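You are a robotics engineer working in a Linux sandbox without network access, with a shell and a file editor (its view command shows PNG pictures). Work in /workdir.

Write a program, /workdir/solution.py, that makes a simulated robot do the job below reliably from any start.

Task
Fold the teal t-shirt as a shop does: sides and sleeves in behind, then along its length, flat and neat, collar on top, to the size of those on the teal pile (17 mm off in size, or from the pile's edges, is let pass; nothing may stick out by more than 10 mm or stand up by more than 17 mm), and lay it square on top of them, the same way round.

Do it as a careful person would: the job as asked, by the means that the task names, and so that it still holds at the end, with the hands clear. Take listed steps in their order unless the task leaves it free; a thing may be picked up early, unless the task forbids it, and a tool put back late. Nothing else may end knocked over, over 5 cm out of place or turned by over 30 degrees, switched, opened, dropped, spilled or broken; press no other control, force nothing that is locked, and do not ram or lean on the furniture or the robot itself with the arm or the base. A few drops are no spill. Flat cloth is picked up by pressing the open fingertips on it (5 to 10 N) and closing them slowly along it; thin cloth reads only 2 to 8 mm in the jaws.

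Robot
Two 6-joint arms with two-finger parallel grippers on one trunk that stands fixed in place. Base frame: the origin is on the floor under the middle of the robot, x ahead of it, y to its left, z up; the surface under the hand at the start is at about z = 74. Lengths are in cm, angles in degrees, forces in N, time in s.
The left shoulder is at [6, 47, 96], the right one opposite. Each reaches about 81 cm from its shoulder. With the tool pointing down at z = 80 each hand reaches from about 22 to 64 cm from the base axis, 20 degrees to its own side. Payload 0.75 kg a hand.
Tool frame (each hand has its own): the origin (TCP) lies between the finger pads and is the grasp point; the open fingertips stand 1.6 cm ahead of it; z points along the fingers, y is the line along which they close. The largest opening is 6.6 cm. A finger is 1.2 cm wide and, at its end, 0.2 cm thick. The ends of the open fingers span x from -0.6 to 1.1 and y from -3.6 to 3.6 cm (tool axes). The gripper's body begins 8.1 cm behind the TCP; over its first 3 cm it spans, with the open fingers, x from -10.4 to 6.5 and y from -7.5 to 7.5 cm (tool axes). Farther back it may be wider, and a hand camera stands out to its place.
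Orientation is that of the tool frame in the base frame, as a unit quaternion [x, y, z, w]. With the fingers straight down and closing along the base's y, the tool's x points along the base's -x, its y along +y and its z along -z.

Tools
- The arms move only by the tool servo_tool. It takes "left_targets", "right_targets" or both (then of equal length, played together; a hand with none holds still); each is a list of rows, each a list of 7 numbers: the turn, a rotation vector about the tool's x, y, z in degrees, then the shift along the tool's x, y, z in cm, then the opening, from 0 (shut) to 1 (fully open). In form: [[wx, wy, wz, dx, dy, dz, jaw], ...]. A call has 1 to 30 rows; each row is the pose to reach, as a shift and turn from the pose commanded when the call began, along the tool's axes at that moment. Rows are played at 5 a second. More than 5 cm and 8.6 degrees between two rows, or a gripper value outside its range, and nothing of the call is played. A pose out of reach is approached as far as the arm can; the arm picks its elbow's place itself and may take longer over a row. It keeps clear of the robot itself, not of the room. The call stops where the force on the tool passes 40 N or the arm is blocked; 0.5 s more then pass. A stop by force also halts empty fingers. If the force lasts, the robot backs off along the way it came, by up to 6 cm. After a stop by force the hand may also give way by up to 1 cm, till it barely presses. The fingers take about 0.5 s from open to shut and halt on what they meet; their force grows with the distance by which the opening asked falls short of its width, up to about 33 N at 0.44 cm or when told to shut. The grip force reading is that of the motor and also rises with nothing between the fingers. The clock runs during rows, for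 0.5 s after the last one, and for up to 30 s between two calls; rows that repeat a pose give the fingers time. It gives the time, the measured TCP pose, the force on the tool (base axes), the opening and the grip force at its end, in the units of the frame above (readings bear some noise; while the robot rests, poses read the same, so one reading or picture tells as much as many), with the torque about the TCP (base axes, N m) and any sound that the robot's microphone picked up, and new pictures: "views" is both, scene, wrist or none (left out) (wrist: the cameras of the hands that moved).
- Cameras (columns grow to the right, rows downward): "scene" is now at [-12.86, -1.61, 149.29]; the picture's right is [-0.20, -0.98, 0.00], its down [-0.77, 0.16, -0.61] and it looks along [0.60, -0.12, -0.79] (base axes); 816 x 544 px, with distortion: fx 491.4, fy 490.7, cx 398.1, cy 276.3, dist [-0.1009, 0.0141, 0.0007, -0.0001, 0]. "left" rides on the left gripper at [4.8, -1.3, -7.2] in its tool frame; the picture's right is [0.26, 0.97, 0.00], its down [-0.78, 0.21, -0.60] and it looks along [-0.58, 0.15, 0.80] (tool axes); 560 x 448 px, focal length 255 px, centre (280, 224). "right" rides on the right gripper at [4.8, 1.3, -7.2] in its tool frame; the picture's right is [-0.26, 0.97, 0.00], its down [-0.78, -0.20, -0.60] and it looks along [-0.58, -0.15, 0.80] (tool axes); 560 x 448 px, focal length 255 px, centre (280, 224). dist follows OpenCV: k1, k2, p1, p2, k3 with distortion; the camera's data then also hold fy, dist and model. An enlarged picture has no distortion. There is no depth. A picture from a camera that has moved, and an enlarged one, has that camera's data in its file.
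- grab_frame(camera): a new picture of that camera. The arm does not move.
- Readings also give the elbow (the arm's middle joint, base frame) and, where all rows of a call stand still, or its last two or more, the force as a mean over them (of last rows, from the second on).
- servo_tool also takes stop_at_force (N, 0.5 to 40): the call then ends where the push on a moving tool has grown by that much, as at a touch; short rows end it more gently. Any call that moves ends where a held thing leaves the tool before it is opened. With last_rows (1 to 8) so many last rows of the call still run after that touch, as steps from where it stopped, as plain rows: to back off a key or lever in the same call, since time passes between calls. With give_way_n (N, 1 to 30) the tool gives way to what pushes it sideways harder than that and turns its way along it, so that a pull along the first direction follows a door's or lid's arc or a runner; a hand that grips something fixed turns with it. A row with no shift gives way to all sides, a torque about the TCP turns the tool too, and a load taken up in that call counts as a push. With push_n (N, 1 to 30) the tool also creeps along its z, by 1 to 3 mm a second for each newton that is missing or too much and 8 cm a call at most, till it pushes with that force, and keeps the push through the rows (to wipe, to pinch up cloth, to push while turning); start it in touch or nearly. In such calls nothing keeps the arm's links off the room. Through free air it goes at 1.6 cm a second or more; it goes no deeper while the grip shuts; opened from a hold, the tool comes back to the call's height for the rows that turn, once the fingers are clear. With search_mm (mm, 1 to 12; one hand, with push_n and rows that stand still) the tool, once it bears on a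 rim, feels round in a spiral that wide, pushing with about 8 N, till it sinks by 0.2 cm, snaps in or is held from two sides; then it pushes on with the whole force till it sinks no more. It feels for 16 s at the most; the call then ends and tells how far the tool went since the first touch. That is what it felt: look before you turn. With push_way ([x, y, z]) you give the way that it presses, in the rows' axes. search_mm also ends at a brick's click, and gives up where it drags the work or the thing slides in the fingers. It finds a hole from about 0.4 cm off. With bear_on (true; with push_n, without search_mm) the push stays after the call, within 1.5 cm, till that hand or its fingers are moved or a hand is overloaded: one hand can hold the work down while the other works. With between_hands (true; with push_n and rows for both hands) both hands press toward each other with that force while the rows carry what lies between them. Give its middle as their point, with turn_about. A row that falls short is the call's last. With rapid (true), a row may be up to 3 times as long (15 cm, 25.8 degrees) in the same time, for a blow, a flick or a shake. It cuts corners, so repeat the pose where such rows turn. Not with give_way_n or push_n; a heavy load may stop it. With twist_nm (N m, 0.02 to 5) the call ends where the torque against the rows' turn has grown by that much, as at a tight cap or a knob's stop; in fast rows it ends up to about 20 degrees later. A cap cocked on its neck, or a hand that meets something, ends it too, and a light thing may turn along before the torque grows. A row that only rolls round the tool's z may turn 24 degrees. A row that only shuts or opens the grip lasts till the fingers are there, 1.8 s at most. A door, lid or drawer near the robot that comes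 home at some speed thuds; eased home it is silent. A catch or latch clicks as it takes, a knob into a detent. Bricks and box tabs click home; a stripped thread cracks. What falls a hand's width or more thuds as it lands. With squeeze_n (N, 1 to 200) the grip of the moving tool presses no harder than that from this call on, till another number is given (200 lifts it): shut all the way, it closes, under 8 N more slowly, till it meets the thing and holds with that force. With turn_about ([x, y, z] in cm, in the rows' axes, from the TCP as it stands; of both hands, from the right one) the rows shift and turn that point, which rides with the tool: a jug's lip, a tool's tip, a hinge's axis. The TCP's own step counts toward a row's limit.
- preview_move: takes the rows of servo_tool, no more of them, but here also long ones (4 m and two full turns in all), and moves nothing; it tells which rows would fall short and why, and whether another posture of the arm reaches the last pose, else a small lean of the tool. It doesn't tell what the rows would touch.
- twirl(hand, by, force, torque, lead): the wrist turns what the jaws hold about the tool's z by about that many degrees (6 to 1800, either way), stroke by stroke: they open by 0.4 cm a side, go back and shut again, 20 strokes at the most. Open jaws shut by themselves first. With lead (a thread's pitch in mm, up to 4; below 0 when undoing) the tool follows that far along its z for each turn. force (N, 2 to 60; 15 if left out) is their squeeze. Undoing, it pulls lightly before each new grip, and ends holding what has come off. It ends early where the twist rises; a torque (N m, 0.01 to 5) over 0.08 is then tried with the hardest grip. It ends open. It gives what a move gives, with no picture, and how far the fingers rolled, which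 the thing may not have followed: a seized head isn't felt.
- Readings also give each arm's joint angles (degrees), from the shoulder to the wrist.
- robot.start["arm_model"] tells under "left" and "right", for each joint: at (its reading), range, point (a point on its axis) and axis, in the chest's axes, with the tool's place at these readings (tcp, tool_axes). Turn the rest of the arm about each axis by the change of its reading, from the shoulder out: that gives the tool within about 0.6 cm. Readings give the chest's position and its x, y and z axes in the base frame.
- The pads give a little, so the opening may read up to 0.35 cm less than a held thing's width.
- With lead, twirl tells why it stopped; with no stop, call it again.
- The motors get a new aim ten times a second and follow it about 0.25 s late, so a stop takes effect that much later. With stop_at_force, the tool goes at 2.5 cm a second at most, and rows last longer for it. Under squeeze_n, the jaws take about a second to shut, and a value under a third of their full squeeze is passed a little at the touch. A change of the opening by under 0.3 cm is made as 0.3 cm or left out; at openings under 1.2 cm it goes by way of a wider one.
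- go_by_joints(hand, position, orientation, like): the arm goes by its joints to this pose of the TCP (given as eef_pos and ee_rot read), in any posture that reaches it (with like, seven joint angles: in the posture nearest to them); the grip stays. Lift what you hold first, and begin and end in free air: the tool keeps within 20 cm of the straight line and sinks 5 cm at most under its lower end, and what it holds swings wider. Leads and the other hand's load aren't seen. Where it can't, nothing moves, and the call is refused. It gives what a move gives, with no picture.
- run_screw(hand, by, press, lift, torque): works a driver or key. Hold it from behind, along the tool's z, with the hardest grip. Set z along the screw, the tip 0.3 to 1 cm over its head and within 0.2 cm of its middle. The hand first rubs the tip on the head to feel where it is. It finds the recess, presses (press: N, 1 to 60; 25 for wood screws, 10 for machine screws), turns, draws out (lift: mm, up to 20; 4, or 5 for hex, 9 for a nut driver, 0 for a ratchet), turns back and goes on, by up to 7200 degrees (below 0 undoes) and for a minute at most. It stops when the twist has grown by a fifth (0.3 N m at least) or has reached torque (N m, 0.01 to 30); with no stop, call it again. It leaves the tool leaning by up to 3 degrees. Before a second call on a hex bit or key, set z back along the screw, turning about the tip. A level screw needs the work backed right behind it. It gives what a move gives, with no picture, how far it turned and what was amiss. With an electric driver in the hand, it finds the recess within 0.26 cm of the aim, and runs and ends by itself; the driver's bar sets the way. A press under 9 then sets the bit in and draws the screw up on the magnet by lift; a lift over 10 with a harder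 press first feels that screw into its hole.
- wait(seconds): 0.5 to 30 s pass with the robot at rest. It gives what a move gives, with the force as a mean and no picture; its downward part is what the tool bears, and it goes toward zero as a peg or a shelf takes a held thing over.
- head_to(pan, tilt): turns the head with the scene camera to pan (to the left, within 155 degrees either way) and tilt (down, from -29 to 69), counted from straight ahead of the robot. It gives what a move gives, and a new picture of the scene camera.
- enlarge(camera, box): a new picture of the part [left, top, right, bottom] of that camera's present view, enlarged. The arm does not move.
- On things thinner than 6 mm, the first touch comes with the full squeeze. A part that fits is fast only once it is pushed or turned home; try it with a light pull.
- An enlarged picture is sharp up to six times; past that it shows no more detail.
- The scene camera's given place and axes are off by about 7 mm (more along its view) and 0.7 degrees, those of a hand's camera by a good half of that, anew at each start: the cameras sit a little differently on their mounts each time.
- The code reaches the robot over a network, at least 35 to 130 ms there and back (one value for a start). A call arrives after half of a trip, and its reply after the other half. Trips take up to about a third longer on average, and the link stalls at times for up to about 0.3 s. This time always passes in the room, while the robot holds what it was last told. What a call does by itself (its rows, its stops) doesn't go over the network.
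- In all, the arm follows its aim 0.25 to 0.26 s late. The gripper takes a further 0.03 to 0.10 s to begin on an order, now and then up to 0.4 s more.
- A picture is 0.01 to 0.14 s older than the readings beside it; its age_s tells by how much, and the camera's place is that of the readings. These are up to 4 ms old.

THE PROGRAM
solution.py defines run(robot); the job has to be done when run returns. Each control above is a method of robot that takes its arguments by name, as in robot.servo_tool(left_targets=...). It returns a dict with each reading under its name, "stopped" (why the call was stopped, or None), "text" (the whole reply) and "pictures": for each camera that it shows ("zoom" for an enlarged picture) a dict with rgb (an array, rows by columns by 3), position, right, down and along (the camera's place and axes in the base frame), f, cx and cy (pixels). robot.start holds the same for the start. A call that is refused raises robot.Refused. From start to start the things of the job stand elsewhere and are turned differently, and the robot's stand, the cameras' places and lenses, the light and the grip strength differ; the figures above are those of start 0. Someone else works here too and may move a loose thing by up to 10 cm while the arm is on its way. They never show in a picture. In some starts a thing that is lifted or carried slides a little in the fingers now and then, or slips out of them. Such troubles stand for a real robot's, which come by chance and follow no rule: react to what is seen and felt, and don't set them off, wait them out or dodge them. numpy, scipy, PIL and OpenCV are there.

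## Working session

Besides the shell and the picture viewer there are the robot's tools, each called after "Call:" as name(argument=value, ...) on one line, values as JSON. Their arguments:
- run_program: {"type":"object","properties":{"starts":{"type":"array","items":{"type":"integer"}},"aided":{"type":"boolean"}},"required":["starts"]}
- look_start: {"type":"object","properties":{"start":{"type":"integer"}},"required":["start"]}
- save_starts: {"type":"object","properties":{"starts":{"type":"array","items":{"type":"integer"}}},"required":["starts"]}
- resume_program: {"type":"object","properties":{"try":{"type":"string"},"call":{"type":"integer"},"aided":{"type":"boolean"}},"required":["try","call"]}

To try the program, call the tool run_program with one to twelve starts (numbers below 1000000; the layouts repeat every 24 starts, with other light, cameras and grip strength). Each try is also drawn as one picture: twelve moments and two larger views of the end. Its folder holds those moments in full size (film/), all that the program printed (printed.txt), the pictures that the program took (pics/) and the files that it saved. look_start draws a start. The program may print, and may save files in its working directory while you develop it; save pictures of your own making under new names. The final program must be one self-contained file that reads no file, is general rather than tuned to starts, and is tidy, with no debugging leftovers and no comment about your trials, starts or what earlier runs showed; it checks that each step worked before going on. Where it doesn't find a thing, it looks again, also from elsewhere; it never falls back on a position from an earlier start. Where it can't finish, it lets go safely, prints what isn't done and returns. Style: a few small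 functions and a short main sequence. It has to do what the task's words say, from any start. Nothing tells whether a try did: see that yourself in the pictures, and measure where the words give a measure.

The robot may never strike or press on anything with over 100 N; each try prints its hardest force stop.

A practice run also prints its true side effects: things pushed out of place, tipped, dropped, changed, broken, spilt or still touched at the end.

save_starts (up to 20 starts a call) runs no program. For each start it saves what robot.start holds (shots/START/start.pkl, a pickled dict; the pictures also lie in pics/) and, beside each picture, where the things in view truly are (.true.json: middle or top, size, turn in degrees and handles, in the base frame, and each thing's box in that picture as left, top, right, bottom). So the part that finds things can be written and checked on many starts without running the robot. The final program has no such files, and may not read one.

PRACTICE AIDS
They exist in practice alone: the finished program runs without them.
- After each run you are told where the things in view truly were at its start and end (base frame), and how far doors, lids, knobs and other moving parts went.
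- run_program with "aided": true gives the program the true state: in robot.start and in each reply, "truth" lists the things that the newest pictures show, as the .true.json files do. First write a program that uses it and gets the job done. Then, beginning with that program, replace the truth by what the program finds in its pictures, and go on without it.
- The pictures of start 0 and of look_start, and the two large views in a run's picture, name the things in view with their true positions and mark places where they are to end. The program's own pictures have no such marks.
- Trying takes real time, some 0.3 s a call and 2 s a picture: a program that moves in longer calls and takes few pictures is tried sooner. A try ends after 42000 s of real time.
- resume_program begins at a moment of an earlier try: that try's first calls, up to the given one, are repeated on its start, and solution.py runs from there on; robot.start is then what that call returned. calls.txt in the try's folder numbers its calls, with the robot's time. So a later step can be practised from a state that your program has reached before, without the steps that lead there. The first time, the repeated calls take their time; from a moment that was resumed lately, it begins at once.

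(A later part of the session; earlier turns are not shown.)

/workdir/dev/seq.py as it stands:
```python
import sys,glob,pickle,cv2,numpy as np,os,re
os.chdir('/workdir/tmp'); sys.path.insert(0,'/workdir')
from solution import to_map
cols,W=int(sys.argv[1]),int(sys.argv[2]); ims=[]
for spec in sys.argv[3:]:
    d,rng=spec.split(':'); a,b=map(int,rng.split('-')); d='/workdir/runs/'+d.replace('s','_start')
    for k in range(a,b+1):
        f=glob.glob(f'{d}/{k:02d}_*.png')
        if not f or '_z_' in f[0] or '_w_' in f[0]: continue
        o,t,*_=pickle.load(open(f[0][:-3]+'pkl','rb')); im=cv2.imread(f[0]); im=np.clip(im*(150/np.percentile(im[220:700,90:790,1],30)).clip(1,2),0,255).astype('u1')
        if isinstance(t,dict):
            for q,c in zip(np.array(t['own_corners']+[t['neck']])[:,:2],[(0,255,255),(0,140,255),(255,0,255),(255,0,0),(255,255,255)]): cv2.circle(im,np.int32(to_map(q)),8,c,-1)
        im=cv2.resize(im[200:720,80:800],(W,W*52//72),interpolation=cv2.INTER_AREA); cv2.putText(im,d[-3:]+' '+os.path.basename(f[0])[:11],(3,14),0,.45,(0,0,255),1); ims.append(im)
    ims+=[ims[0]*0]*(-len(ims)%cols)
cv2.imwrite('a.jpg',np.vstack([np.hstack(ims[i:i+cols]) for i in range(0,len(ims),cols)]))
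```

Call:
run_program(starts=[120,121,122,123,124,125,126,127,128,129,130,131], aided=true)

```text
start 120: the program ran to its end; ended at 366 s after 206 calls; force stops 0; side effects: te pile was pushed out of place; picture: runs/036_start120/film.png
truly, at the start (base frame, cm): teal t-shirt middle [38.5, -2.7, 76.2], its own corners (two of the hem, then the upper outer ends) [[32.9, -3.0, 74.3], [39.1, -2.3, 74.2], [39.3, -9.7, 74.1], [38.6, 9.6, 74.1]], the middle of its top edge [44.0, -1.2, 74.2], 22% lying open; folded teal t-shirt middle [39.9, -35.2, 77.1], turned -103.0 degrees; folded teal t-shirt middle [40.9, -35.3, 75.0], turned -106.0 degrees
truly, at the end (base frame, cm): teal t-shirt middle [41.2, 22.9, 74.6], its own corners (two of the hem, then the upper outer ends) [[18.9, 9.3, 77.0], [43.0, 1.3, 74.2], [66.7, 27.4, 74.1], [41.4, 32.1, 74.7]], the middle of its top edge [45.1, 41.5, 74.2], 75% lying open; brown carton right bottom flap middle [22.8, 85.0, 74.5], turned to -0.0 degrees (shut 90.0, open 0.0); brown carton right wall middle [31.5, 85.0, 74.5], turned to 2.0 degrees (shut 90.0, open 0.0)
truly, parts that move: brown carton right wall turns from 90 (shut) to 0 (open) degrees: 2 at the start, 2 to 2 on the way, 2 at the end; brown carton right bottom flap turns from 90 (shut) to 0 (open) degrees: -0 at the start, -0 to -0 on the way, -0 at the end; brown carton back bottom flap turns from 90 (shut) to 0 (open) degrees: 0 at the start, 0 to 0 on the way, 0 at the end; brown carton back top flap turns from 90 (shut) to 0 (open) degrees: 0 at the start, 0 to 0 on the way, 0 at the end; brown carton back wall turns from 90 (shut) to 0 (open) degrees: 178 at the start, 178 to 178 on the way, 178 at the end
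The shirt is not folded onto the pile: FORCED.

start 121: the program ran to its end; ended at 415 s after 227 calls; force stops 0; side effects: te pile was pushed out of place; picture: runs/036_start121/film.png
truly, at the start (base frame, cm): teal t-shirt middle [40.1, -4.4, 76.2], its own corners (two of the hem, then the upper outer ends) [[34.5, -4.5, 74.3], [40.7, -4.0, 74.2], [40.6, -11.4, 74.1], [40.6, 7.9, 74.2]], the middle of its top edge [45.7, -3.0, 74.2], 22% lying open; folded teal t-shirt middle [39.6, -25.3, 77.1], turned -83.0 degrees; folded teal t-shirt middle [40.7, -24.3, 75.0], turned -86.0 degrees
truly, at the end (base frame, cm): teal t-shirt middle [46.3, 33.5, 76.1], its own corners (two of the hem, then the upper outer ends) [[59.0, 44.7, 74.5], [52.8, 37.8, 74.2], [47.9, 27.3, 75.5], [55.2, 32.1, 74.4]], the middle of its top edge [40.3, 24.5, 76.7], 28% lying open
truly, parts that move: brown carton back top flap turns from 90 (shut) to 0 (open) degrees: 0 at the start, 0 to 0 on the way, 0 at the end; brown carton right wall turns from 90 (shut) to 0 (open) degrees: 2 at the start, 2 to 2 on the way, 2 at the end; brown carton right bottom flap turns from 90 (shut) to 0 (open) degrees: -0 at the start, -0 to -0 on the way, -0 at the end; brown carton back wall turns from 90 (shut) to 0 (open) degrees: 178 at the start, 178 to 178 on the way, 178 at the end; brown carton back bottom flap turns from 90 (shut) to 0 (open) degrees: 0 at the start, 0 to 0 on the way, 0 at the end
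The shirt is not folded onto the pile: the cloth slipped out, or an arm was stopped.

start 122: the program ran to its end; ended at 354 s after 220 calls; force stops 0; side effects: te pile was pushed out of place; picture: runs/036_start122/film.png
truly, at the start (base frame, cm): teal t-shirt middle [42.7, 12.5, 76.2], its own corners (two of the hem, then the upper outer ends) [[37.2, 12.4, 74.3], [43.4, 12.9, 74.2], [43.3, 5.5, 74.1], [43.3, 24.8, 74.2]], the middle of its top edge [48.4, 13.9, 74.2], 22% lying open; folded teal t-shirt middle [39.5, -22.3, 77.1], turned -96.0 degrees; folded teal t-shirt middle [40.5, -22.6, 75.0], turned -99.0 degrees
truly, at the end (base frame, cm): teal t-shirt middle [38.8, 19.0, 74.7], its own corners (two of the hem, then the upper outer ends) [[24.1, 0.8, 74.9], [40.7, -1.4, 74.2], [62.8, 26.9, 74.1], [40.6, 27.6, 74.9]], the middle of its top edge [38.8, 37.3, 74.2], 64% lying open
The shirt is not folded onto the pile: FORCED.

start 123: the program ran to its end; ended at 380 s after 201 calls; force stops 0; side effects: te pile was pushed out of place; picture: runs/036_start123/film.png
truly, at the start (base frame, cm): teal t-shirt middle [47.7, -2.3, 76.2], its own corners (two of the hem, then the upper outer ends) [[43.9, -6.3, 74.3], [47.9, -1.6, 74.2], [53.1, -6.8, 74.1], [39.4, 6.7, 74.1]], the middle of its top edge [50.7, 2.7, 74.2], 22% lying open; folded teal t-shirt middle [48.8, -43.0, 77.1], turned -111.0 degrees
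truly, at the end (base frame, cm): teal t-shirt middle [31.9, 16.1, 75.5], its own corners (two of the hem, then the upper outer ends) [[37.9, 7.4, 74.6], [25.0, 1.7, 77.6], [40.3, 4.1, 74.1], [25.1, 32.6, 75.1]], the middle of its top edge [38.9, 29.1, 74.2], 35% lying open; brown carton right bottom flap middle [27.8, 85.0, 74.5], turned to -0.0 degrees (shut 90.0, open 0.0); brown carton back bottom flap middle [27.4, 88.0, 75.1], turned to 0.0 degrees (shut 90.0, open 0.0)
truly, parts that move: brown carton right bottom flap turns from 90 (shut) to 0 (open) degrees: -0 at the start, -0 to -0 on the way, -0 at the end; brown carton back bottom flap turns from 90 (shut) to 0 (open) degrees: 0 at the start, 0 to 0 on the way, 0 at the end; brown carton right wall turns from 90 (shut) to 0 (open) degrees: 2 at the start, 2 to 2 on the way, 2 at the end; brown carton back top flap turns from 90 (shut) to 0 (open) degrees: 0 at the start, 0 to 0 on the way, 0 at the end; brown carton back wall turns from 90 (shut) to 0 (open) degrees: 178 at the start, 178 to 178 on the way, 178 at the end
The shirt is not folded onto the pile: the shirt does not open.

start 124: the program ran to its end; ended at 641 s after 444 calls; force stops 0; side effects: te pile was pushed out of place; picture: runs/036_start124/film.png
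truly, at the start (base frame, cm): teal t-shirt middle [42.5, -2.5, 76.2], its own corners (two of the hem, then the upper outer ends) [[37.7, -5.3, 74.3], [42.8, -1.9, 74.2], [46.4, -8.3, 74.1], [36.9, 8.5, 74.1]], the middle of its top edge [46.7, 1.5, 74.2], 22% lying open; folded teal t-shirt middle [46.4, -31.4, 77.1], turned -89.0 degrees; folded teal t-shirt middle [47.4, -31.0, 75.0], turned -91.0 degrees
truly, at the end (base frame, cm): teal t-shirt middle [45.6, 22.5, 77.2], its own corners (two of the hem, then the upper outer ends) [[42.4, 15.3, 74.2], [39.6, 22.4, 74.5], [50.5, 23.9, 79.5], [53.8, 20.1, 74.1]], the middle of its top edge [48.6, 19.9, 77.4], 20% lying open
truly, parts that move: brown carton back top flap turns from 90 (shut) to 0 (open) degrees: 0 at the start, 0 to 0 on the way, 0 at the end
The shirt is not folded onto the pile: the fingers miss the cloth.

start 125: the program ran to its end; ended at 359 s after 194 calls; force stops 0; side effects: te pile was pushed out of place; picture: runs/036_start125/film.png
truly, at the start (base frame, cm): teal t-shirt middle [51.3, -0.4, 76.2], its own corners (two of the hem, then the upper outer ends) [[46.6, -3.4, 74.3], [51.6, 0.2, 74.2], [55.4, -6.1, 74.1], [45.4, 10.4, 74.2]], the middle of its top edge [55.4, 3.7, 74.2], 22% lying open; folded teal t-shirt middle [41.8, -29.6, 77.1], turned -113.0 degrees; folded teal t-shirt middle [42.7, -29.1, 75.0], turned -116.0 degrees
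truly, at the end (base frame, cm): teal t-shirt middle [32.9, 16.7, 75.5], its own corners (two of the hem, then the upper outer ends) [[37.7, 1.1, 74.2], [31.4, 2.3, 76.0], [45.5, 17.1, 74.1], [30.6, 32.8, 74.4]], the middle of its top edge [28.5, 33.5, 74.5], 32% lying open; brown carton right bottom flap middle [27.8, 85.0, 74.5], turned to -0.0 degrees (shut 90.0, open 0.0)
truly, parts that move: brown carton right bottom flap turns from 90 (shut) to 0 (open) degrees: -0 at the start, -0 to -0 on the way, -0 at the end; brown carton right wall turns from 90 (shut) to 0 (open) degrees: 2 at the start, 2 to 2 on the way, 2 at the end; brown carton back top flap turns from 90 (shut) to 0 (open) degrees: 0 at the start, 0 to 0 on the way, 0 at the end; brown carton back wall turns from 90 (shut) to 0 (open) degrees: 178 at the start, 178 to 178 on the way, 178 at the end; brown carton back bottom flap turns from 90 (shut) to 0 (open) degrees: 0 at the start, 0 to 0 on the way, 0 at the end
The shirt is not folded onto the pile: the shirt does not open.

start 126: the program ran to its end; ended at 381 s after 211 calls; force stops 0; side effects: te pile was pushed out of place; picture: runs/036_start126/film.png
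truly, at the start (base frame, cm): teal t-shirt middle [46.8, 10.2, 76.2], its own corners (two of the hem, then the upper outer ends) [[41.3, 9.3, 74.3], [47.3, 10.6, 74.2], [48.3, 3.3, 74.1], [45.7, 22.4, 74.2]], the middle of its top edge [52.2, 12.3, 74.2], 22% lying open; folded teal t-shirt middle [56.6, -19.8, 77.1], turned -76.0 degrees; folded teal t-shirt middle [57.6, -18.5, 75.0], turned -79.0 degrees
truly, at the end (base frame, cm): teal t-shirt middle [51.3, 6.2, 75.6], its own corners (two of the hem, then the upper outer ends) [[41.3, 3.5, 74.1], [39.3, 9.4, 77.5], [46.5, 7.0, 74.1], [70.8, 6.4, 74.1]], the middle of its top edge [59.5, -0.4, 74.2], 33% lying open
The shirt is not folded onto the pile: the cloth slipped out, or an arm was stopped.

start 127: the program ran to its end; ended at 371 s after 204 calls; force stops 1, the hardest at 40 N; side effects: te pile was pushed out of place; picture: runs/036_start127/film.png
truly, at the start (base frame, cm): teal t-shirt middle [45.2, -9.4, 76.2], its own corners (two of the hem, then the upper outer ends) [[40.4, -12.3, 74.3], [45.5, -8.8, 74.2], [49.2, -15.2, 74.1], [39.5, 1.5, 74.1]], the middle of its top edge [49.3, -5.4, 74.2], 22% lying open; folded teal t-shirt middle [37.0, -35.1, 77.1], turned -87.0 degrees; folded teal t-shirt middle [38.0, -34.6, 75.0], turned -90.0 degrees
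truly, at the end (base frame, cm): teal t-shirt middle [30.8, 15.8, 76.1], its own corners (two of the hem, then the upper outer ends) [[32.1, 13.2, 75.7], [24.9, -0.4, 74.7], [27.8, 31.6, 74.2], [36.0, 20.5, 74.1]], the middle of its top edge [41.1, 22.0, 74.2], 24% lying open
truly, parts that move: brown carton right bottom flap turns from 90 (shut) to 0 (open) degrees: -0 at the start, -0 to -0 on the way, -0 at the end; brown carton right wall turns from 90 (shut) to 0 (open) degrees: 2 at the start, 2 to 2 on the way, 2 at the end; brown carton back bottom flap turns from 90 (shut) to 0 (open) degrees: 0 at the start, 0 to 0 on the way, 0 at the end; brown carton back top flap turns from 90 (shut) to 0 (open) degrees: 0 at the start, 0 to 0 on the way, 0 at the end; brown carton back wall turns from 90 (shut) to 0 (open) degrees: 178 at the start, 178 to 178 on the way, 178 at the end
The shirt is not folded onto the pile: the shirt does not open.

start 128: the program ran to its end; ended at 387 s after 208 calls; force stops 0; side effects: te pile was pushed out of place; picture: runs/036_start128/film.png
truly, at the start (base frame, cm): teal t-shirt middle [45.9, -3.7, 76.2], its own corners (two of the hem, then the upper outer ends) [[40.4, -4.2, 74.3], [46.5, -3.3, 74.2], [46.9, -10.7, 74.1], [45.7, 8.6, 74.1]], the middle of its top edge [51.4, -2.0, 74.2], 22% lying open; folded teal t-shirt middle [40.5, -30.1, 77.1], turned -108.0 degrees; folded teal t-shirt middle [41.4, -29.9, 75.0], turned -110.0 degrees
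truly, at the end (base frame, cm): teal t-shirt middle [37.1, 23.6, 74.8], its own corners (two of the hem, then the upper outer ends) [[48.8, 13.2, 74.2], [28.6, -1.2, 74.2], [50.6, 17.3, 74.1], [38.3, 44.8, 74.2]], the middle of its top edge [40.4, 40.5, 74.2], 50% lying open; brown carton right bottom flap middle [27.8, 85.0, 74.5], turned to -0.0 degrees (shut 90.0, open 0.0); brown carton back bottom flap middle [27.4, 88.0, 75.1], turned to 0.0 degrees (shut 90.0, open 0.0)
truly, parts that move: brown carton back bottom flap turns from 90 (shut) to 0 (open) degrees: 0 at the start, 0 to 0 on the way, 0 at the end; brown carton right bottom flap turns from 90 (shut) to 0 (open) degrees: -0 at the start, -0 to -0 on the way, -0 at the end; brown carton right wall turns from 90 (shut) to 0 (open) degrees: 2 at the start, 2 to 2 on the way, 2 at the end; brown carton back top flap turns from 90 (shut) to 0 (open) degrees: 0 at the start, 0 to 0 on the way, 0 at the end; brown carton back wall turns from 90 (shut) to 0 (open) degrees: 178 at the start, 178 to 178 on the way, 178 at the end
The shirt is not folded onto the pile: the shirt does not open.

start 129: the program ran to its end; ended at 387 s after 219 calls; force stops 1, the hardest at 46 N; side effects: te pile was pushed out of place; picture: runs/036_start129/film.png
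truly, at the start (base frame, cm): teal t-shirt middle [56.1, 6.5, 76.2], its own corners (two of the hem, then the upper outer ends) [[51.3, 3.7, 74.3], [56.4, 7.1, 74.2], [60.0, 0.7, 74.1], [50.5, 17.5, 74.1]], the middle of its top edge [60.3, 10.5, 74.2], 22% lying open; folded teal t-shirt middle [43.0, -29.7, 77.1], turned -59.0 degrees; folded teal t-shirt middle [43.6, -29.2, 75.0], turned -62.0 degrees
truly, at the end (base frame, cm): teal t-shirt middle [43.4, 22.8, 77.6], its own corners (two of the hem, then the upper outer ends) [[44.7, 20.4, 74.1], [39.8, 20.6, 74.1], [43.9, 26.0, 82.3], [48.5, 12.6, 74.2]], the middle of its top edge [50.2, 24.7, 77.1], 18% lying open
The shirt is not folded onto the pile: the fingers miss the cloth.

start 130: the program ran to its end; ended at 371 s after 200 calls; force stops 0; side effects: te pile was pushed out of place; picture: runs/036_start130/film.png
truly, at the start (base frame, cm): teal t-shirt middle [48.7, 13.7, 76.2], its own corners (two of the hem, then the upper outer ends) [[44.2, 10.4, 74.3], [49.0, 14.4, 74.2], [53.2, 8.3, 74.1], [42.0, 24.1, 74.2]], the middle of its top edge [52.5, 18.1, 74.2], 22% lying open; folded teal t-shirt middle [52.2, -20.1, 77.1], turned -104.0 degrees; folded teal t-shirt middle [53.1, -20.2, 75.0], turned -106.0 degrees
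truly, at the end (base frame, cm): teal t-shirt middle [34.4, 19.1, 75.0], its own corners (two of the hem, then the upper outer ends) [[53.0, 5.9, 74.7], [28.3, -2.5, 77.4], [35.5, 19.9, 74.1], [45.0, 39.1, 74.4]], the middle of its top edge [29.4, 35.7, 74.6], 57% lying open
The shirt is not folded onto the pile: the shirt does not open.

start 131: the program ran to its end; ended at 370 s after 216 calls; force stops 0; side effects: te pile was pushed out of place; picture: runs/036_start131/film.png
truly, at the start (base frame, cm): teal t-shirt middle [47.8, -7.7, 76.2], its own corners (two of the hem, then the upper outer ends) [[42.4, -9.2, 74.3], [48.3, -7.2, 74.2], [50.0, -14.4, 74.1], [45.4, 4.3, 74.1]], the middle of its top edge [52.9, -5.1, 74.2], 22% lying open; folded teal t-shirt middle [39.5, -34.3, 77.1], turned -64.0 degrees; folded teal t-shirt middle [40.2, -33.8, 75.0], turned -67.0 degrees
truly, at the end (base frame, cm): teal t-shirt middle [29.5, 17.7, 75.5], its own corners (two of the hem, then the upper outer ends) [[30.0, 16.4, 75.5], [27.2, 1.5, 74.9], [27.2, 19.3, 79.1], [40.0, 32.3, 74.1]], the middle of its top edge [23.1, 32.5, 74.2], 29% lying open; brown carton right bottom flap middle [27.8, 85.0, 74.5], turned to -0.0 degrees (shut 90.0, open 0.0); brown carton back bottom flap middle [27.4, 88.0, 75.1], turned to 0.0 degrees (shut 90.0, open 0.0)
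truly, parts that move: brown carton right bottom flap turns from 90 (shut) to 0 (open) degrees: -0 at the start, -0 to -0 on the way, -0 at the end; brown carton back bottom flap turns from 90 (shut) to 0 (open) degrees: 0 at the start, 0 to 0 on the way, 0 at the end; brown carton right wall turns from 90 (shut) to 0 (open) degrees: 2 at the start, 2 to 2 on the way, 2 at the end; brown carton back top flap turns from 90 (shut) to 0 (open) degrees: 0 at the start, 0 to 0 on the way, 0 at the end; brown carton back wall turns from 90 (shut) to 0 (open) degrees: 178 at the start, 178 to 178 on the way, 178 at the end
The shirt is not folded onto the pile: the shirt does not open.
```

```bash
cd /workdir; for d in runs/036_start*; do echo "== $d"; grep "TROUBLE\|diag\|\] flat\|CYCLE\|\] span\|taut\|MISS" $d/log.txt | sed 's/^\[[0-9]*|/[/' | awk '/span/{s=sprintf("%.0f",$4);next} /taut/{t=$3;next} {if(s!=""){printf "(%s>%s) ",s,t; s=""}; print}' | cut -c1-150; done
```

```text
== runs/036_start120
[35] CYCLE 0 fold
(46>51.3) [119] diag [39.78 39.49] [ 47.69   0.71 661.55   0.2 ]
(39>46.5) [146] diag [39.67 39.36] [ 31.11   0.4  444.73   0.33]
(28>38.1) [174] diag [60.51 30.38] [ 35.39   0.35 725.96   0.23]
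(39>51.5) [204] diag [43.4  33.58] [ 33.83   0.91 640.74   0.57]
(27>38.8) [234] flat [35.9  34.25] [101.31 118.44  67.16   0.9    0.45   1.  ] [-29.94  13.4 ] face 0.044 umin -20.9 False False
[234] TROUBLE the shirt does not lie flat
[234] CYCLE 1 across
(43>51.5) [275] diag [47.5  35.57] [ 41.14   0.99 783.5    0.57]
(33>38.3) [300] flat [37.72 35.8 ] [104.44  66.12  92.31   0.98   1.     1.  ] [-18.97   5.16] face 0.075 umin -19.9 False False
[300] TROUBLE the shirt does not lie flat
[300] CYCLE 2 across
(48>51.5) [338] diag [48.51 38.05] [ 38.8    1.   817.89   0.6 ]
(35>39) [366] flat [45.46 42.59] [77.94 59.64 68.75  0.98  1.    0.93] [-7.97  0.74] face 0.076 umin -16.6 True False
[366] TROUBLE FORCED
== runs/036_start121
[33] CYCLE 0 fold
[104] TROUBLE the cloth is out of reach
[108] CYCLE 1 across
[119] TROUBLE the cloth slipped out, or an arm was stopped
[124] CYCLE 2 across
[144] TROUBLE the cloth slipped out, or an arm was stopped
[147] CYCLE 2 across
[166] TROUBLE the cloth is out of reach
[171] CYCLE 2 across
[190] TROUBLE the cloth is out of reach
[194] CYCLE 2 across
[205] TROUBLE the cloth slipped out, or an arm was stopped
[210] CYCLE 2 across
(38>49.7) [261] diag [39.69 34.83] [ 18.16   0.45 417.93   0.09]
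(25>31.2) [286] diag [63.29 27.28] [ 14.08   0.62 941.99   0.67]
(42>51.5) [312] diag [43.76 37.81] [ 46.52   0.98 753.2    0.59]
(33>39) [339] flat [41.46 39.85] [94.43 79.18 84.94  1.    0.97  0.95] [-10.17   1.12] face 0.079 umin -18.7 True False
[339] TROUBLE FORCED
[339] CYCLE 2 heap
(37>39) [402] TROUBLE the cloth slipped out, or an arm was stopped
== runs/036_start122
[33] CYCLE 0 fold
(39>45.8) [130] diag [52.02 37.92] [ 20.64   0.28 617.32   0.46]
(32>41.4) [154] diag [46.47 33.89] [ 42.05   0.57 539.7    0.43]
(34>46.9) [185] diag [47.45 34.78] [ 11.22   0.43 333.72   0.33]
(26>40.1) [211] diag [44.23 35.81] [ 27.32   0.4  405.32   0.4 ]
(30>44.9) [238] diag [29.51 34.48] [ 49.79   0.34 213.38   0.32]
[238] TROUBLE the shirt does not open
[245] CYCLE 1 across
(44>51.5) [284] diag [47.48 38.66] [ 43.87   0.94 809.62   0.55]
(35>39) [306] flat [43.35 44.31] [86.3  83.94 74.93  0.98  0.93  1.  ] [-3.43  0.81] face 0.079 umin -14.9 True False
[306] TROUBLE FORCED
[306] CYCLE 2 across
(45>51.5) [329] diag [45.64 35.54] [ 43.1    0.99 727.11   0.59]
(32>38.9) [354] flat [38.87 38.16] [92.64 65.85 77.55  0.95  0.93  1.  ] [-14.67   2.04] face 0.075 umin -17.0 True False
[354] TROUBLE FORCED
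== runs/036_start123
[35] CYCLE 0 fold
(48>51.5) [146] diag [49.87 37.95] [ 38.19   1.   875.64   0.59]
(35>38.9) [174] flat [43.07 42.03] [87.56 77.23 83.88  0.98  1.    0.97] [-6.69  0.87] face 0.076 umin -15.5 True False
(36>39.3) [212] flat [42.01 39.2 ] [83.49 85.56 81.39  0.98  0.97  1.  ] [1.   0.32] face 0.014 umin -9.9 True True
[212] TROUBLE FORCED
[212] CYCLE 1 across
(40>50.6) [246] diag [45.34 34.99] [ 49.57   0.98 759.1    0.61]
(32>39.0) [275] flat [43.51 42.04] [73.43 86.66 65.02  0.93  1.    1.  ] [2.   6.15] face 0.001 umin -9.3 True False
[275] TROUBLE FORCED
[275] CYCLE 2 across
(36>46.1) [309] diag [45.4  32.35] [ 40.43   0.73 628.58   0.48]
(32>39.4) [340] diag [41.26 34.12] [ 52.67   0.32 342.85   0.15]
(32>44.5) [373] diag [37.59 34.77] [ 39.07   0.48 418.84   0.34]
[373] TROUBLE the shirt does not open
== runs/036_start124
[34] CYCLE 0 fold
(46>51.5) [137] diag [49.25 37.41] [ 41.51   0.95 884.37   0.59]
(35>39) [160] flat [44.36 40.63] [82.8  63.15 73.65  0.95  1.    1.  ] [-10.49   0.37] face 0.079 umin -14.3 True False
(37>39.3) [194] flat [41.81 39.26] [86.95 89.66 88.43  0.95  1.    0.95] [ 0.29 -1.04] face 0.011 umin -9.6 True True
[194] TROUBLE FORCED
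[194] CYCLE 1 across
(43>51.5) [218] diag [46.76 34.06] [ 49.59   0.91 801.49   0.52]
(33>39) [242] flat [45.04 39.7 ] [67.26 51.2  60.76  1.    1.    1.  ] [-6.93 -0.2 ] face 0.012 umin -12.0 True False
[242] TROUBLE FORCED
[242] CYCLE 2 heap
[270] MISS ['left']
[277] MISS ['left']
[284] MISS ['left']
[286] TROUBLE the fingers miss the cloth
[290] CYCLE 3 across
[297] MISS ['left']
[304] MISS ['left']
[311] MISS ['left']
[313] TROUBLE the fingers miss the cloth
[317] CYCLE 4 fold
[324] MISS ['left']
[331] MISS ['left']
[338] MISS ['left']
[340] TROUBLE the fingers miss the cloth
[344] CYCLE 5 across
[352] MISS ['left']
[359] MISS ['left']
[366] MISS ['left']
[367] TROUBLE the fingers miss the cloth
[371] CYCLE 5 across
[378] MISS ['left']
[385] MISS ['left']
[392] MISS ['left']
[394] TROUBLE the fingers miss the cloth
[398] CYCLE 5 across
[405] MISS ['left']
[412] MISS ['left']
[419] MISS ['left']
[421] TROUBLE the fingers miss the cloth
[425] CYCLE 5 across
[432] MISS ['left']
[439] MISS ['left']
[446] MISS ['left']
[447] TROUBLE the fingers miss the cloth
[451] CYCLE 5 across
[458] MISS ['left']
[466] MISS ['left']
[472] MISS ['left']
[474] TROUBLE the fingers miss the cloth
[478] CYCLE 5 across
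[485] MISS ['left']
[492] MISS ['left']
[499] MISS ['left']
[501] TROUBLE the fingers miss the cloth
[505] CYCLE 5 across
[513] MISS ['left']
[520] MISS ['left']
[527] MISS ['left']
[528] TROUBLE the fingers miss the cloth
[533] CYCLE 5 across
[540] MISS ['left']
[547] MISS ['left']
[554] MISS ['left']
[556] TROUBLE the fingers miss the cloth
[560] CYCLE 5 across
[567] MISS ['left']
[574] MISS ['left']
[581] MISS ['left']
[583] TROUBLE the fingers miss the cloth
[587] CYCLE 5 across
[594] MISS ['left']
[601] MISS ['left']
[608] MISS ['left']
[610] TROUBLE the fingers miss the cloth
[614] CYCLE 5 across
[621] MISS ['left']
[628] MISS ['left']
[635] MISS ['left']
[637] TROUBLE the fingers miss the cloth
== runs/036_start125
[34] CYCLE 0 fold
(46>51.5) [130] diag [49.16 37.58] [ 41.93   0.99 924.22   0.59]
(35>38.7) [157] flat [44.68 42.96] [83.11 79.63 65.67  0.86  1.    1.  ] [-4.64  0.15] face 0.074 umin -15.7 True False
(37>39.3) [190] flat [41.78 40.58] [84.84 89.31 89.11  1.    1.    0.93] [2.42 0.59] face 0.010 umin -9.3 True True
[190] TROUBLE FORCED
[190] CYCLE 1 across
(40>51.3) [223] diag [44.45 34.69] [ 51.78   0.96 731.66   0.56]
(32>38.3) [249] flat [44.73 41.98] [69.02 26.62 62.91  0.98  0.82  1.  ] [-16.63   4.51] face 0.014 umin -11.0 False False
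[249] TROUBLE the shirt does not lie flat
[249] CYCLE 2 across
(40>43.7) [302] diag [42.18 35.74] [ 49.1    0.5  573.29   0.4 ]
(30>38.0) [328] diag [37.25 39.34] [ 56.53   0.45 467.65   0.26]
(34>43.5) [353] diag [34.3  33.85] [ 55.86   0.49 372.96   0.2 ]
[353] TROUBLE the shirt does not open
== runs/036_start126
[34] CYCLE 0 fold
(45>51.5) [136] diag [48.2  36.88] [ 42.3    1.   833.82   0.61]
(34>38.9) [159] flat [41.89 43.51] [85.02 83.81 79.07  1.    1.    1.  ] [-2.81  0.67] face 0.059 umin -13.8 True False
(37>39.3) [196] flat [41.15 39.42] [85.01 88.26 86.09  0.98  0.97  1.  ] [1.08 0.17] face 0.007 umin -8.8 True True
[196] TROUBLE FORCED
[196] CYCLE 1 across
(41>50.9) [222] diag [42.44 31.3 ] [ 62.99   0.98 685.73   0.22]
(31>38.8) [253] flat [41.14 37.27] [78.46 95.14 67.91  1.    0.65  1.  ] [-17.27   5.19] face 0.012 umin -10.8 False False
[253] TROUBLE the shirt does not lie flat
[253] CYCLE 2 across
(46>51.5) [291] diag [47.26 37.48] [ 42.83   1.   768.46   0.57]
(34>39) [319] flat [42.61 40.17] [90.24 80.65 79.79  0.88  0.57  1.  ] [-14.51   4.8 ] face 0.013 umin -14.8 False False
[319] TROUBLE the shirt does not lie flat
[319] CYCLE 3 across
(42>51.4) [345] diag [39.95 33.04] [ 45.5    0.82 558.07   0.34]
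(30>51.4) [367] TROUBLE the cloth slipped out, or an arm was stopped
== runs/036_start127
[36] CYCLE 0 fold
(45>51.5) [151] diag [48.37 37.95] [ 41.9    1.   853.91   0.58]
(35>39) [178] flat [44.69 43.47] [86.73 84.69 72.92  0.86  1.    1.  ] [-2.96  1.07] face 0.077 umin -18.6 True False
(37>39.3) [215] flat [41.83 38.91] [84.32 90.24 91.67  0.98  0.97  0.7 ] [2.45 1.48] face 0.017 umin -8.7 True False
[215] TROUBLE the first side is not folded neatly
[215] CYCLE 1 across
(39>47.4) [244] diag [43.06 36.57] [ 50.09   0.73 661.42   0.61]
(35>42.7) [276] diag [39.32 39.72] [ 64.84   0.29 363.35   0.23]
(36>44.4) [302] diag [35.62 37.52] [ 30.59   0.7  338.62   0.48]
(30>41.8) [336] diag [33.55 38.41] [ 31.72   0.55 261.24   0.39]
(25>34.9) [364] diag [34.45 29.89] [ 57.73   0.43 301.25   0.14]
[364] TROUBLE the shirt does not open
== runs/036_start128
[35] CYCLE 0 fold
(44>51.5) [119] diag [48.12 36.01] [ 46.65   0.94 792.56   0.53]
(35>39) [147] flat [44.47 41.79] [76.71 54.87 73.49  0.98  0.75  1.  ] [-7.32  0.96] face 0.065 umin -11.4 True False
(36>39.3) [179] flat [40.26 39.37] [93.44 93.15 94.09  1.    1.    1.  ] [-0.59 -0.  ] face 0.013 umin -10.3 True True
[179] TROUBLE FORCED
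[179] CYCLE 1 across
(42>51.5) [208] diag [45.88 35.55] [ 47.56   0.98 750.94   0.52]
(33>39) [233] flat [45.99 40.51] [68.5  28.67 61.73  0.98  0.68  0.97] [-16.27   6.2 ] face 0.009 umin -11.9 False False
[233] TROUBLE the shirt does not lie flat
[233] CYCLE 2 across
(39>45.6) [278] diag [42.48 32.29] [ 50.3    0.51 453.39   0.2 ]
(29>39.5) [304] diag [46.87 34.41] [ 55.7    0.89 730.25   0.57]
(34>39) [332] flat [42.69 38.44] [56.35 87.1  53.12  0.93  0.8   1.  ] [ 0.56 12.41] face 0.018 umin -9.3 False False
[332] TROUBLE the shirt does not lie flat
[332] CYCLE 2 across
(43>51.5) [381] diag [42.54 41.52] [ 45.32   0.72 628.71   0.43]
[381] TROUBLE the shirt does not open
== runs/036_start129
[34] CYCLE 0 fold
(45>51.5) [137] diag [48.5  37.05] [ 40.69   1.   880.92   0.59]
(34>39) [169] flat [42.95 40.7 ] [91.82 87.49 76.01  0.86  1.    0.97] [-7.58  2.08] face 0.074 umin -17.8 True False
(36>39.3) [206] flat [41.62 38.99] [83.72 88.78 83.23  0.98  0.97  0.97] [2.32 1.35] face 0.013 umin -8.4 True True
[206] TROUBLE FORCED
[206] CYCLE 1 across
(39>49.0) [236] diag [42.48 32.1 ] [ 54.84   0.87 645.35   0.26]
(30>38.6) [270] flat [43.03 39.66] [66.71 59.96 56.09  1.    0.9   1.  ] [-6.64  5.49] face 0.017 umin -9.2 True False
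[270] TROUBLE FORCED
[270] CYCLE 2 heap
[297] MISS ['left']
[308] MISS ['left']
[319] MISS ['left']
[320] TROUBLE the fingers miss the cloth
[324] CYCLE 3 across
[331] MISS ['left']
[338] MISS ['left']
[348] MISS ['left']
[349] TROUBLE the fingers miss the cloth
[353] CYCLE 4 fold
[361] MISS ['left']
[369] MISS ['left']
[381] MISS ['left']
[383] TROUBLE the fingers miss the cloth
== runs/036_start130
[34] CYCLE 0 fold
(43>50.0) [118] diag [47.27 35.48] [ 45.23   0.99 792.54   0.54]
(33>38.9) [145] flat [39.63 37.63] [86.73 52.52 76.58  0.98  0.78  1.  ] [-17.05   3.83] face 0.079 umin -13.9 False False
[145] TROUBLE the shirt does not lie flat
[145] CYCLE 1 across
(47>51.5) [188] diag [49.5  38.74] [ 39.29   0.99 836.79   0.57]
(36>39) [214] flat [44.3  42.87] [78.35 61.94 74.49  1.    1.    0.95] [-8.74  0.89] face 0.078 umin -13.7 True False
[214] TROUBLE FORCED
[214] CYCLE 2 across
(43>51.5) [238] diag [43.45 36.47] [ 40.37   0.95 721.47   0.43]
(31>38.1) [264] flat [41.82 39.71] [81.05 84.34 70.1   1.    0.5   0.95] [-9.41 10.91] face 0.077 umin -13.0 False False
[264] TROUBLE the shirt does not lie flat
[264] CYCLE 3 across
(42>49.0) [312] diag [54.11 32.77] [ 27.95   0.76 900.11   0.92]
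(40>50.5) [366] diag [40.62 29.96] [ 51.36   0.68 658.21   0.57]
[366] TROUBLE the shirt does not open
== runs/036_start131
[34] CYCLE 0 fold
(46>51.5) [149] diag [49.71 37.94] [ 42.55   0.99 901.67   0.61]
(36>39) [174] flat [43.4  41.52] [83.69 75.72 75.13  1.    0.97  1.  ] [-6.12  0.67] face 0.073 umin -13.3 True False
(37>39.3) [212] flat [40.34 39.23] [90.71 92.71 87.4   0.93  1.    1.  ] [-0.2   0.32] face 0.011 umin -10.9 True True
[212] TROUBLE FORCED
[212] CYCLE 1 across
(41>51.1) [240] diag [43.19 33.25] [ 56.98   0.78 687.81   0.46]
(29>37.5) [269] diag [51.37 29.28] [ 51.89   0.49 699.71   0.27]
(33>50.9) [304] diag [40.56 33.79] [ 35.08   0.5  467.96   0.38]
(27>41.5) [334] diag [43.19 42.73] [ 27.68   0.21 334.56   0.19]
(33>47.9) [364] diag [32.53 40.38] [ 60.26   0.16 343.82   0.26]
[364] TROUBLE the shirt does not open
```

```bash
cd /workdir; python3 dev/seq.py 8 240 036s120:5-20 036s122:5-20 036s127:7-20 036s131:7-20 036s123:7-20
```

```text
(no output)
```

View /workdir/tmp/a.jpg

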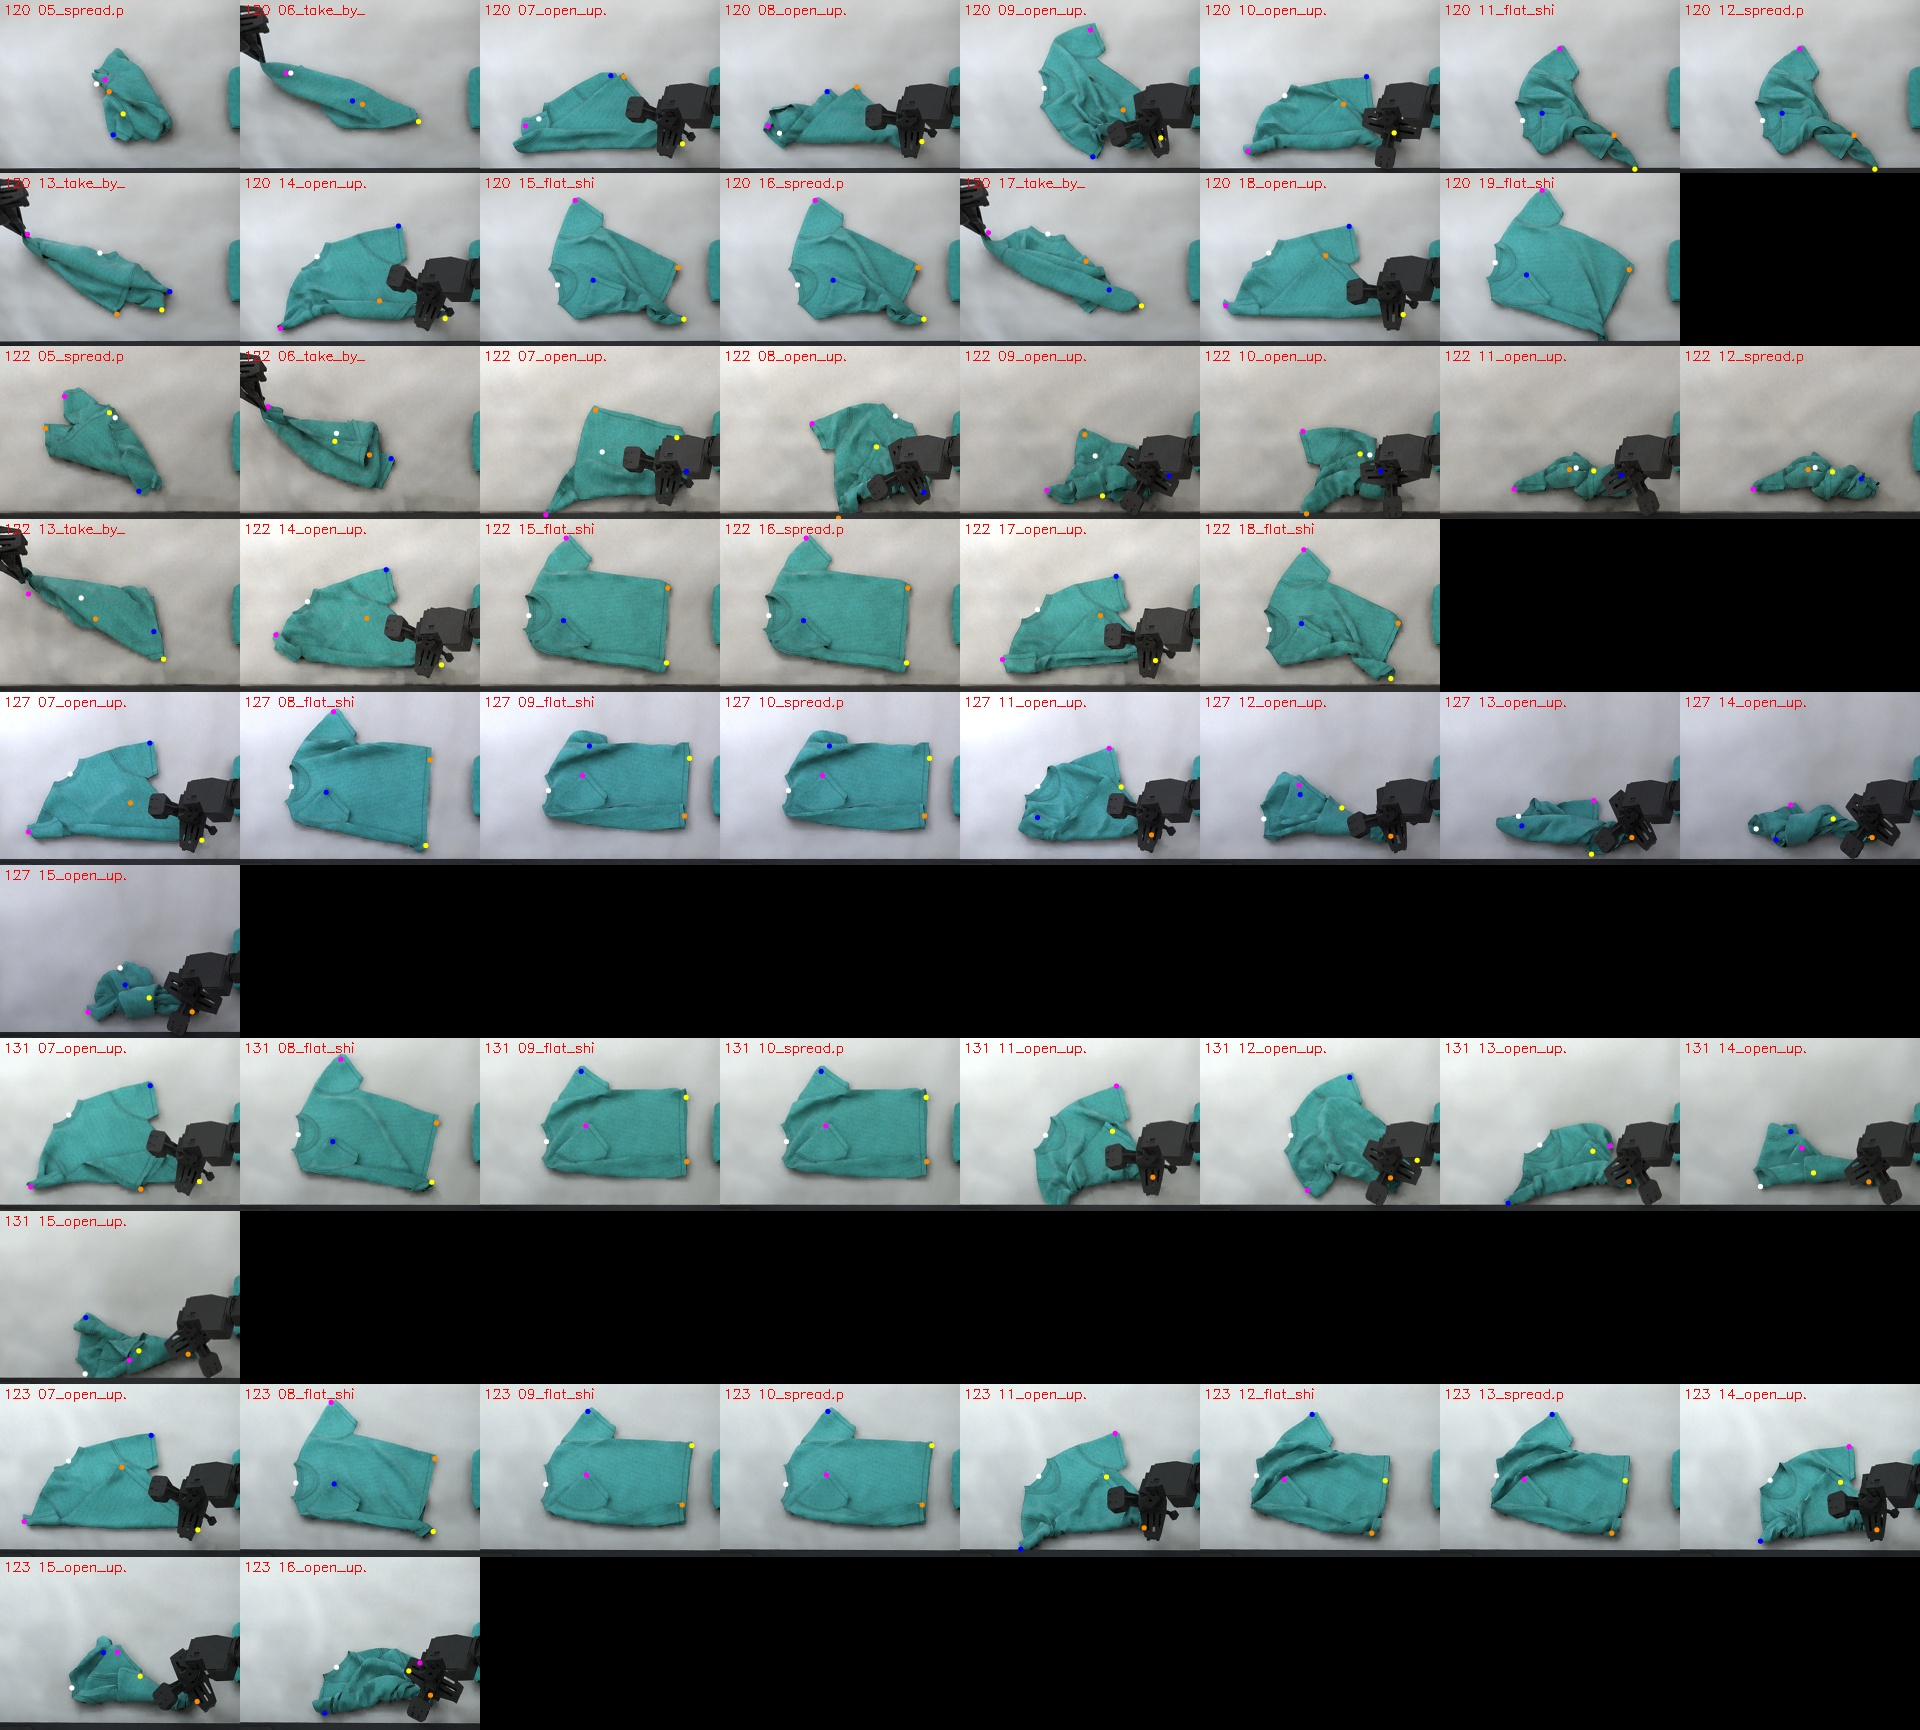

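```bash
cd /workdir; python3 dev/seq.py 8 240 036s121:3-26 036s124:7-14 036s125:7-18 036s126:7-22 036s128:7-22 036s129:7-14
```

```text
(no output)
```

View /workdir/tmp/a.jpg

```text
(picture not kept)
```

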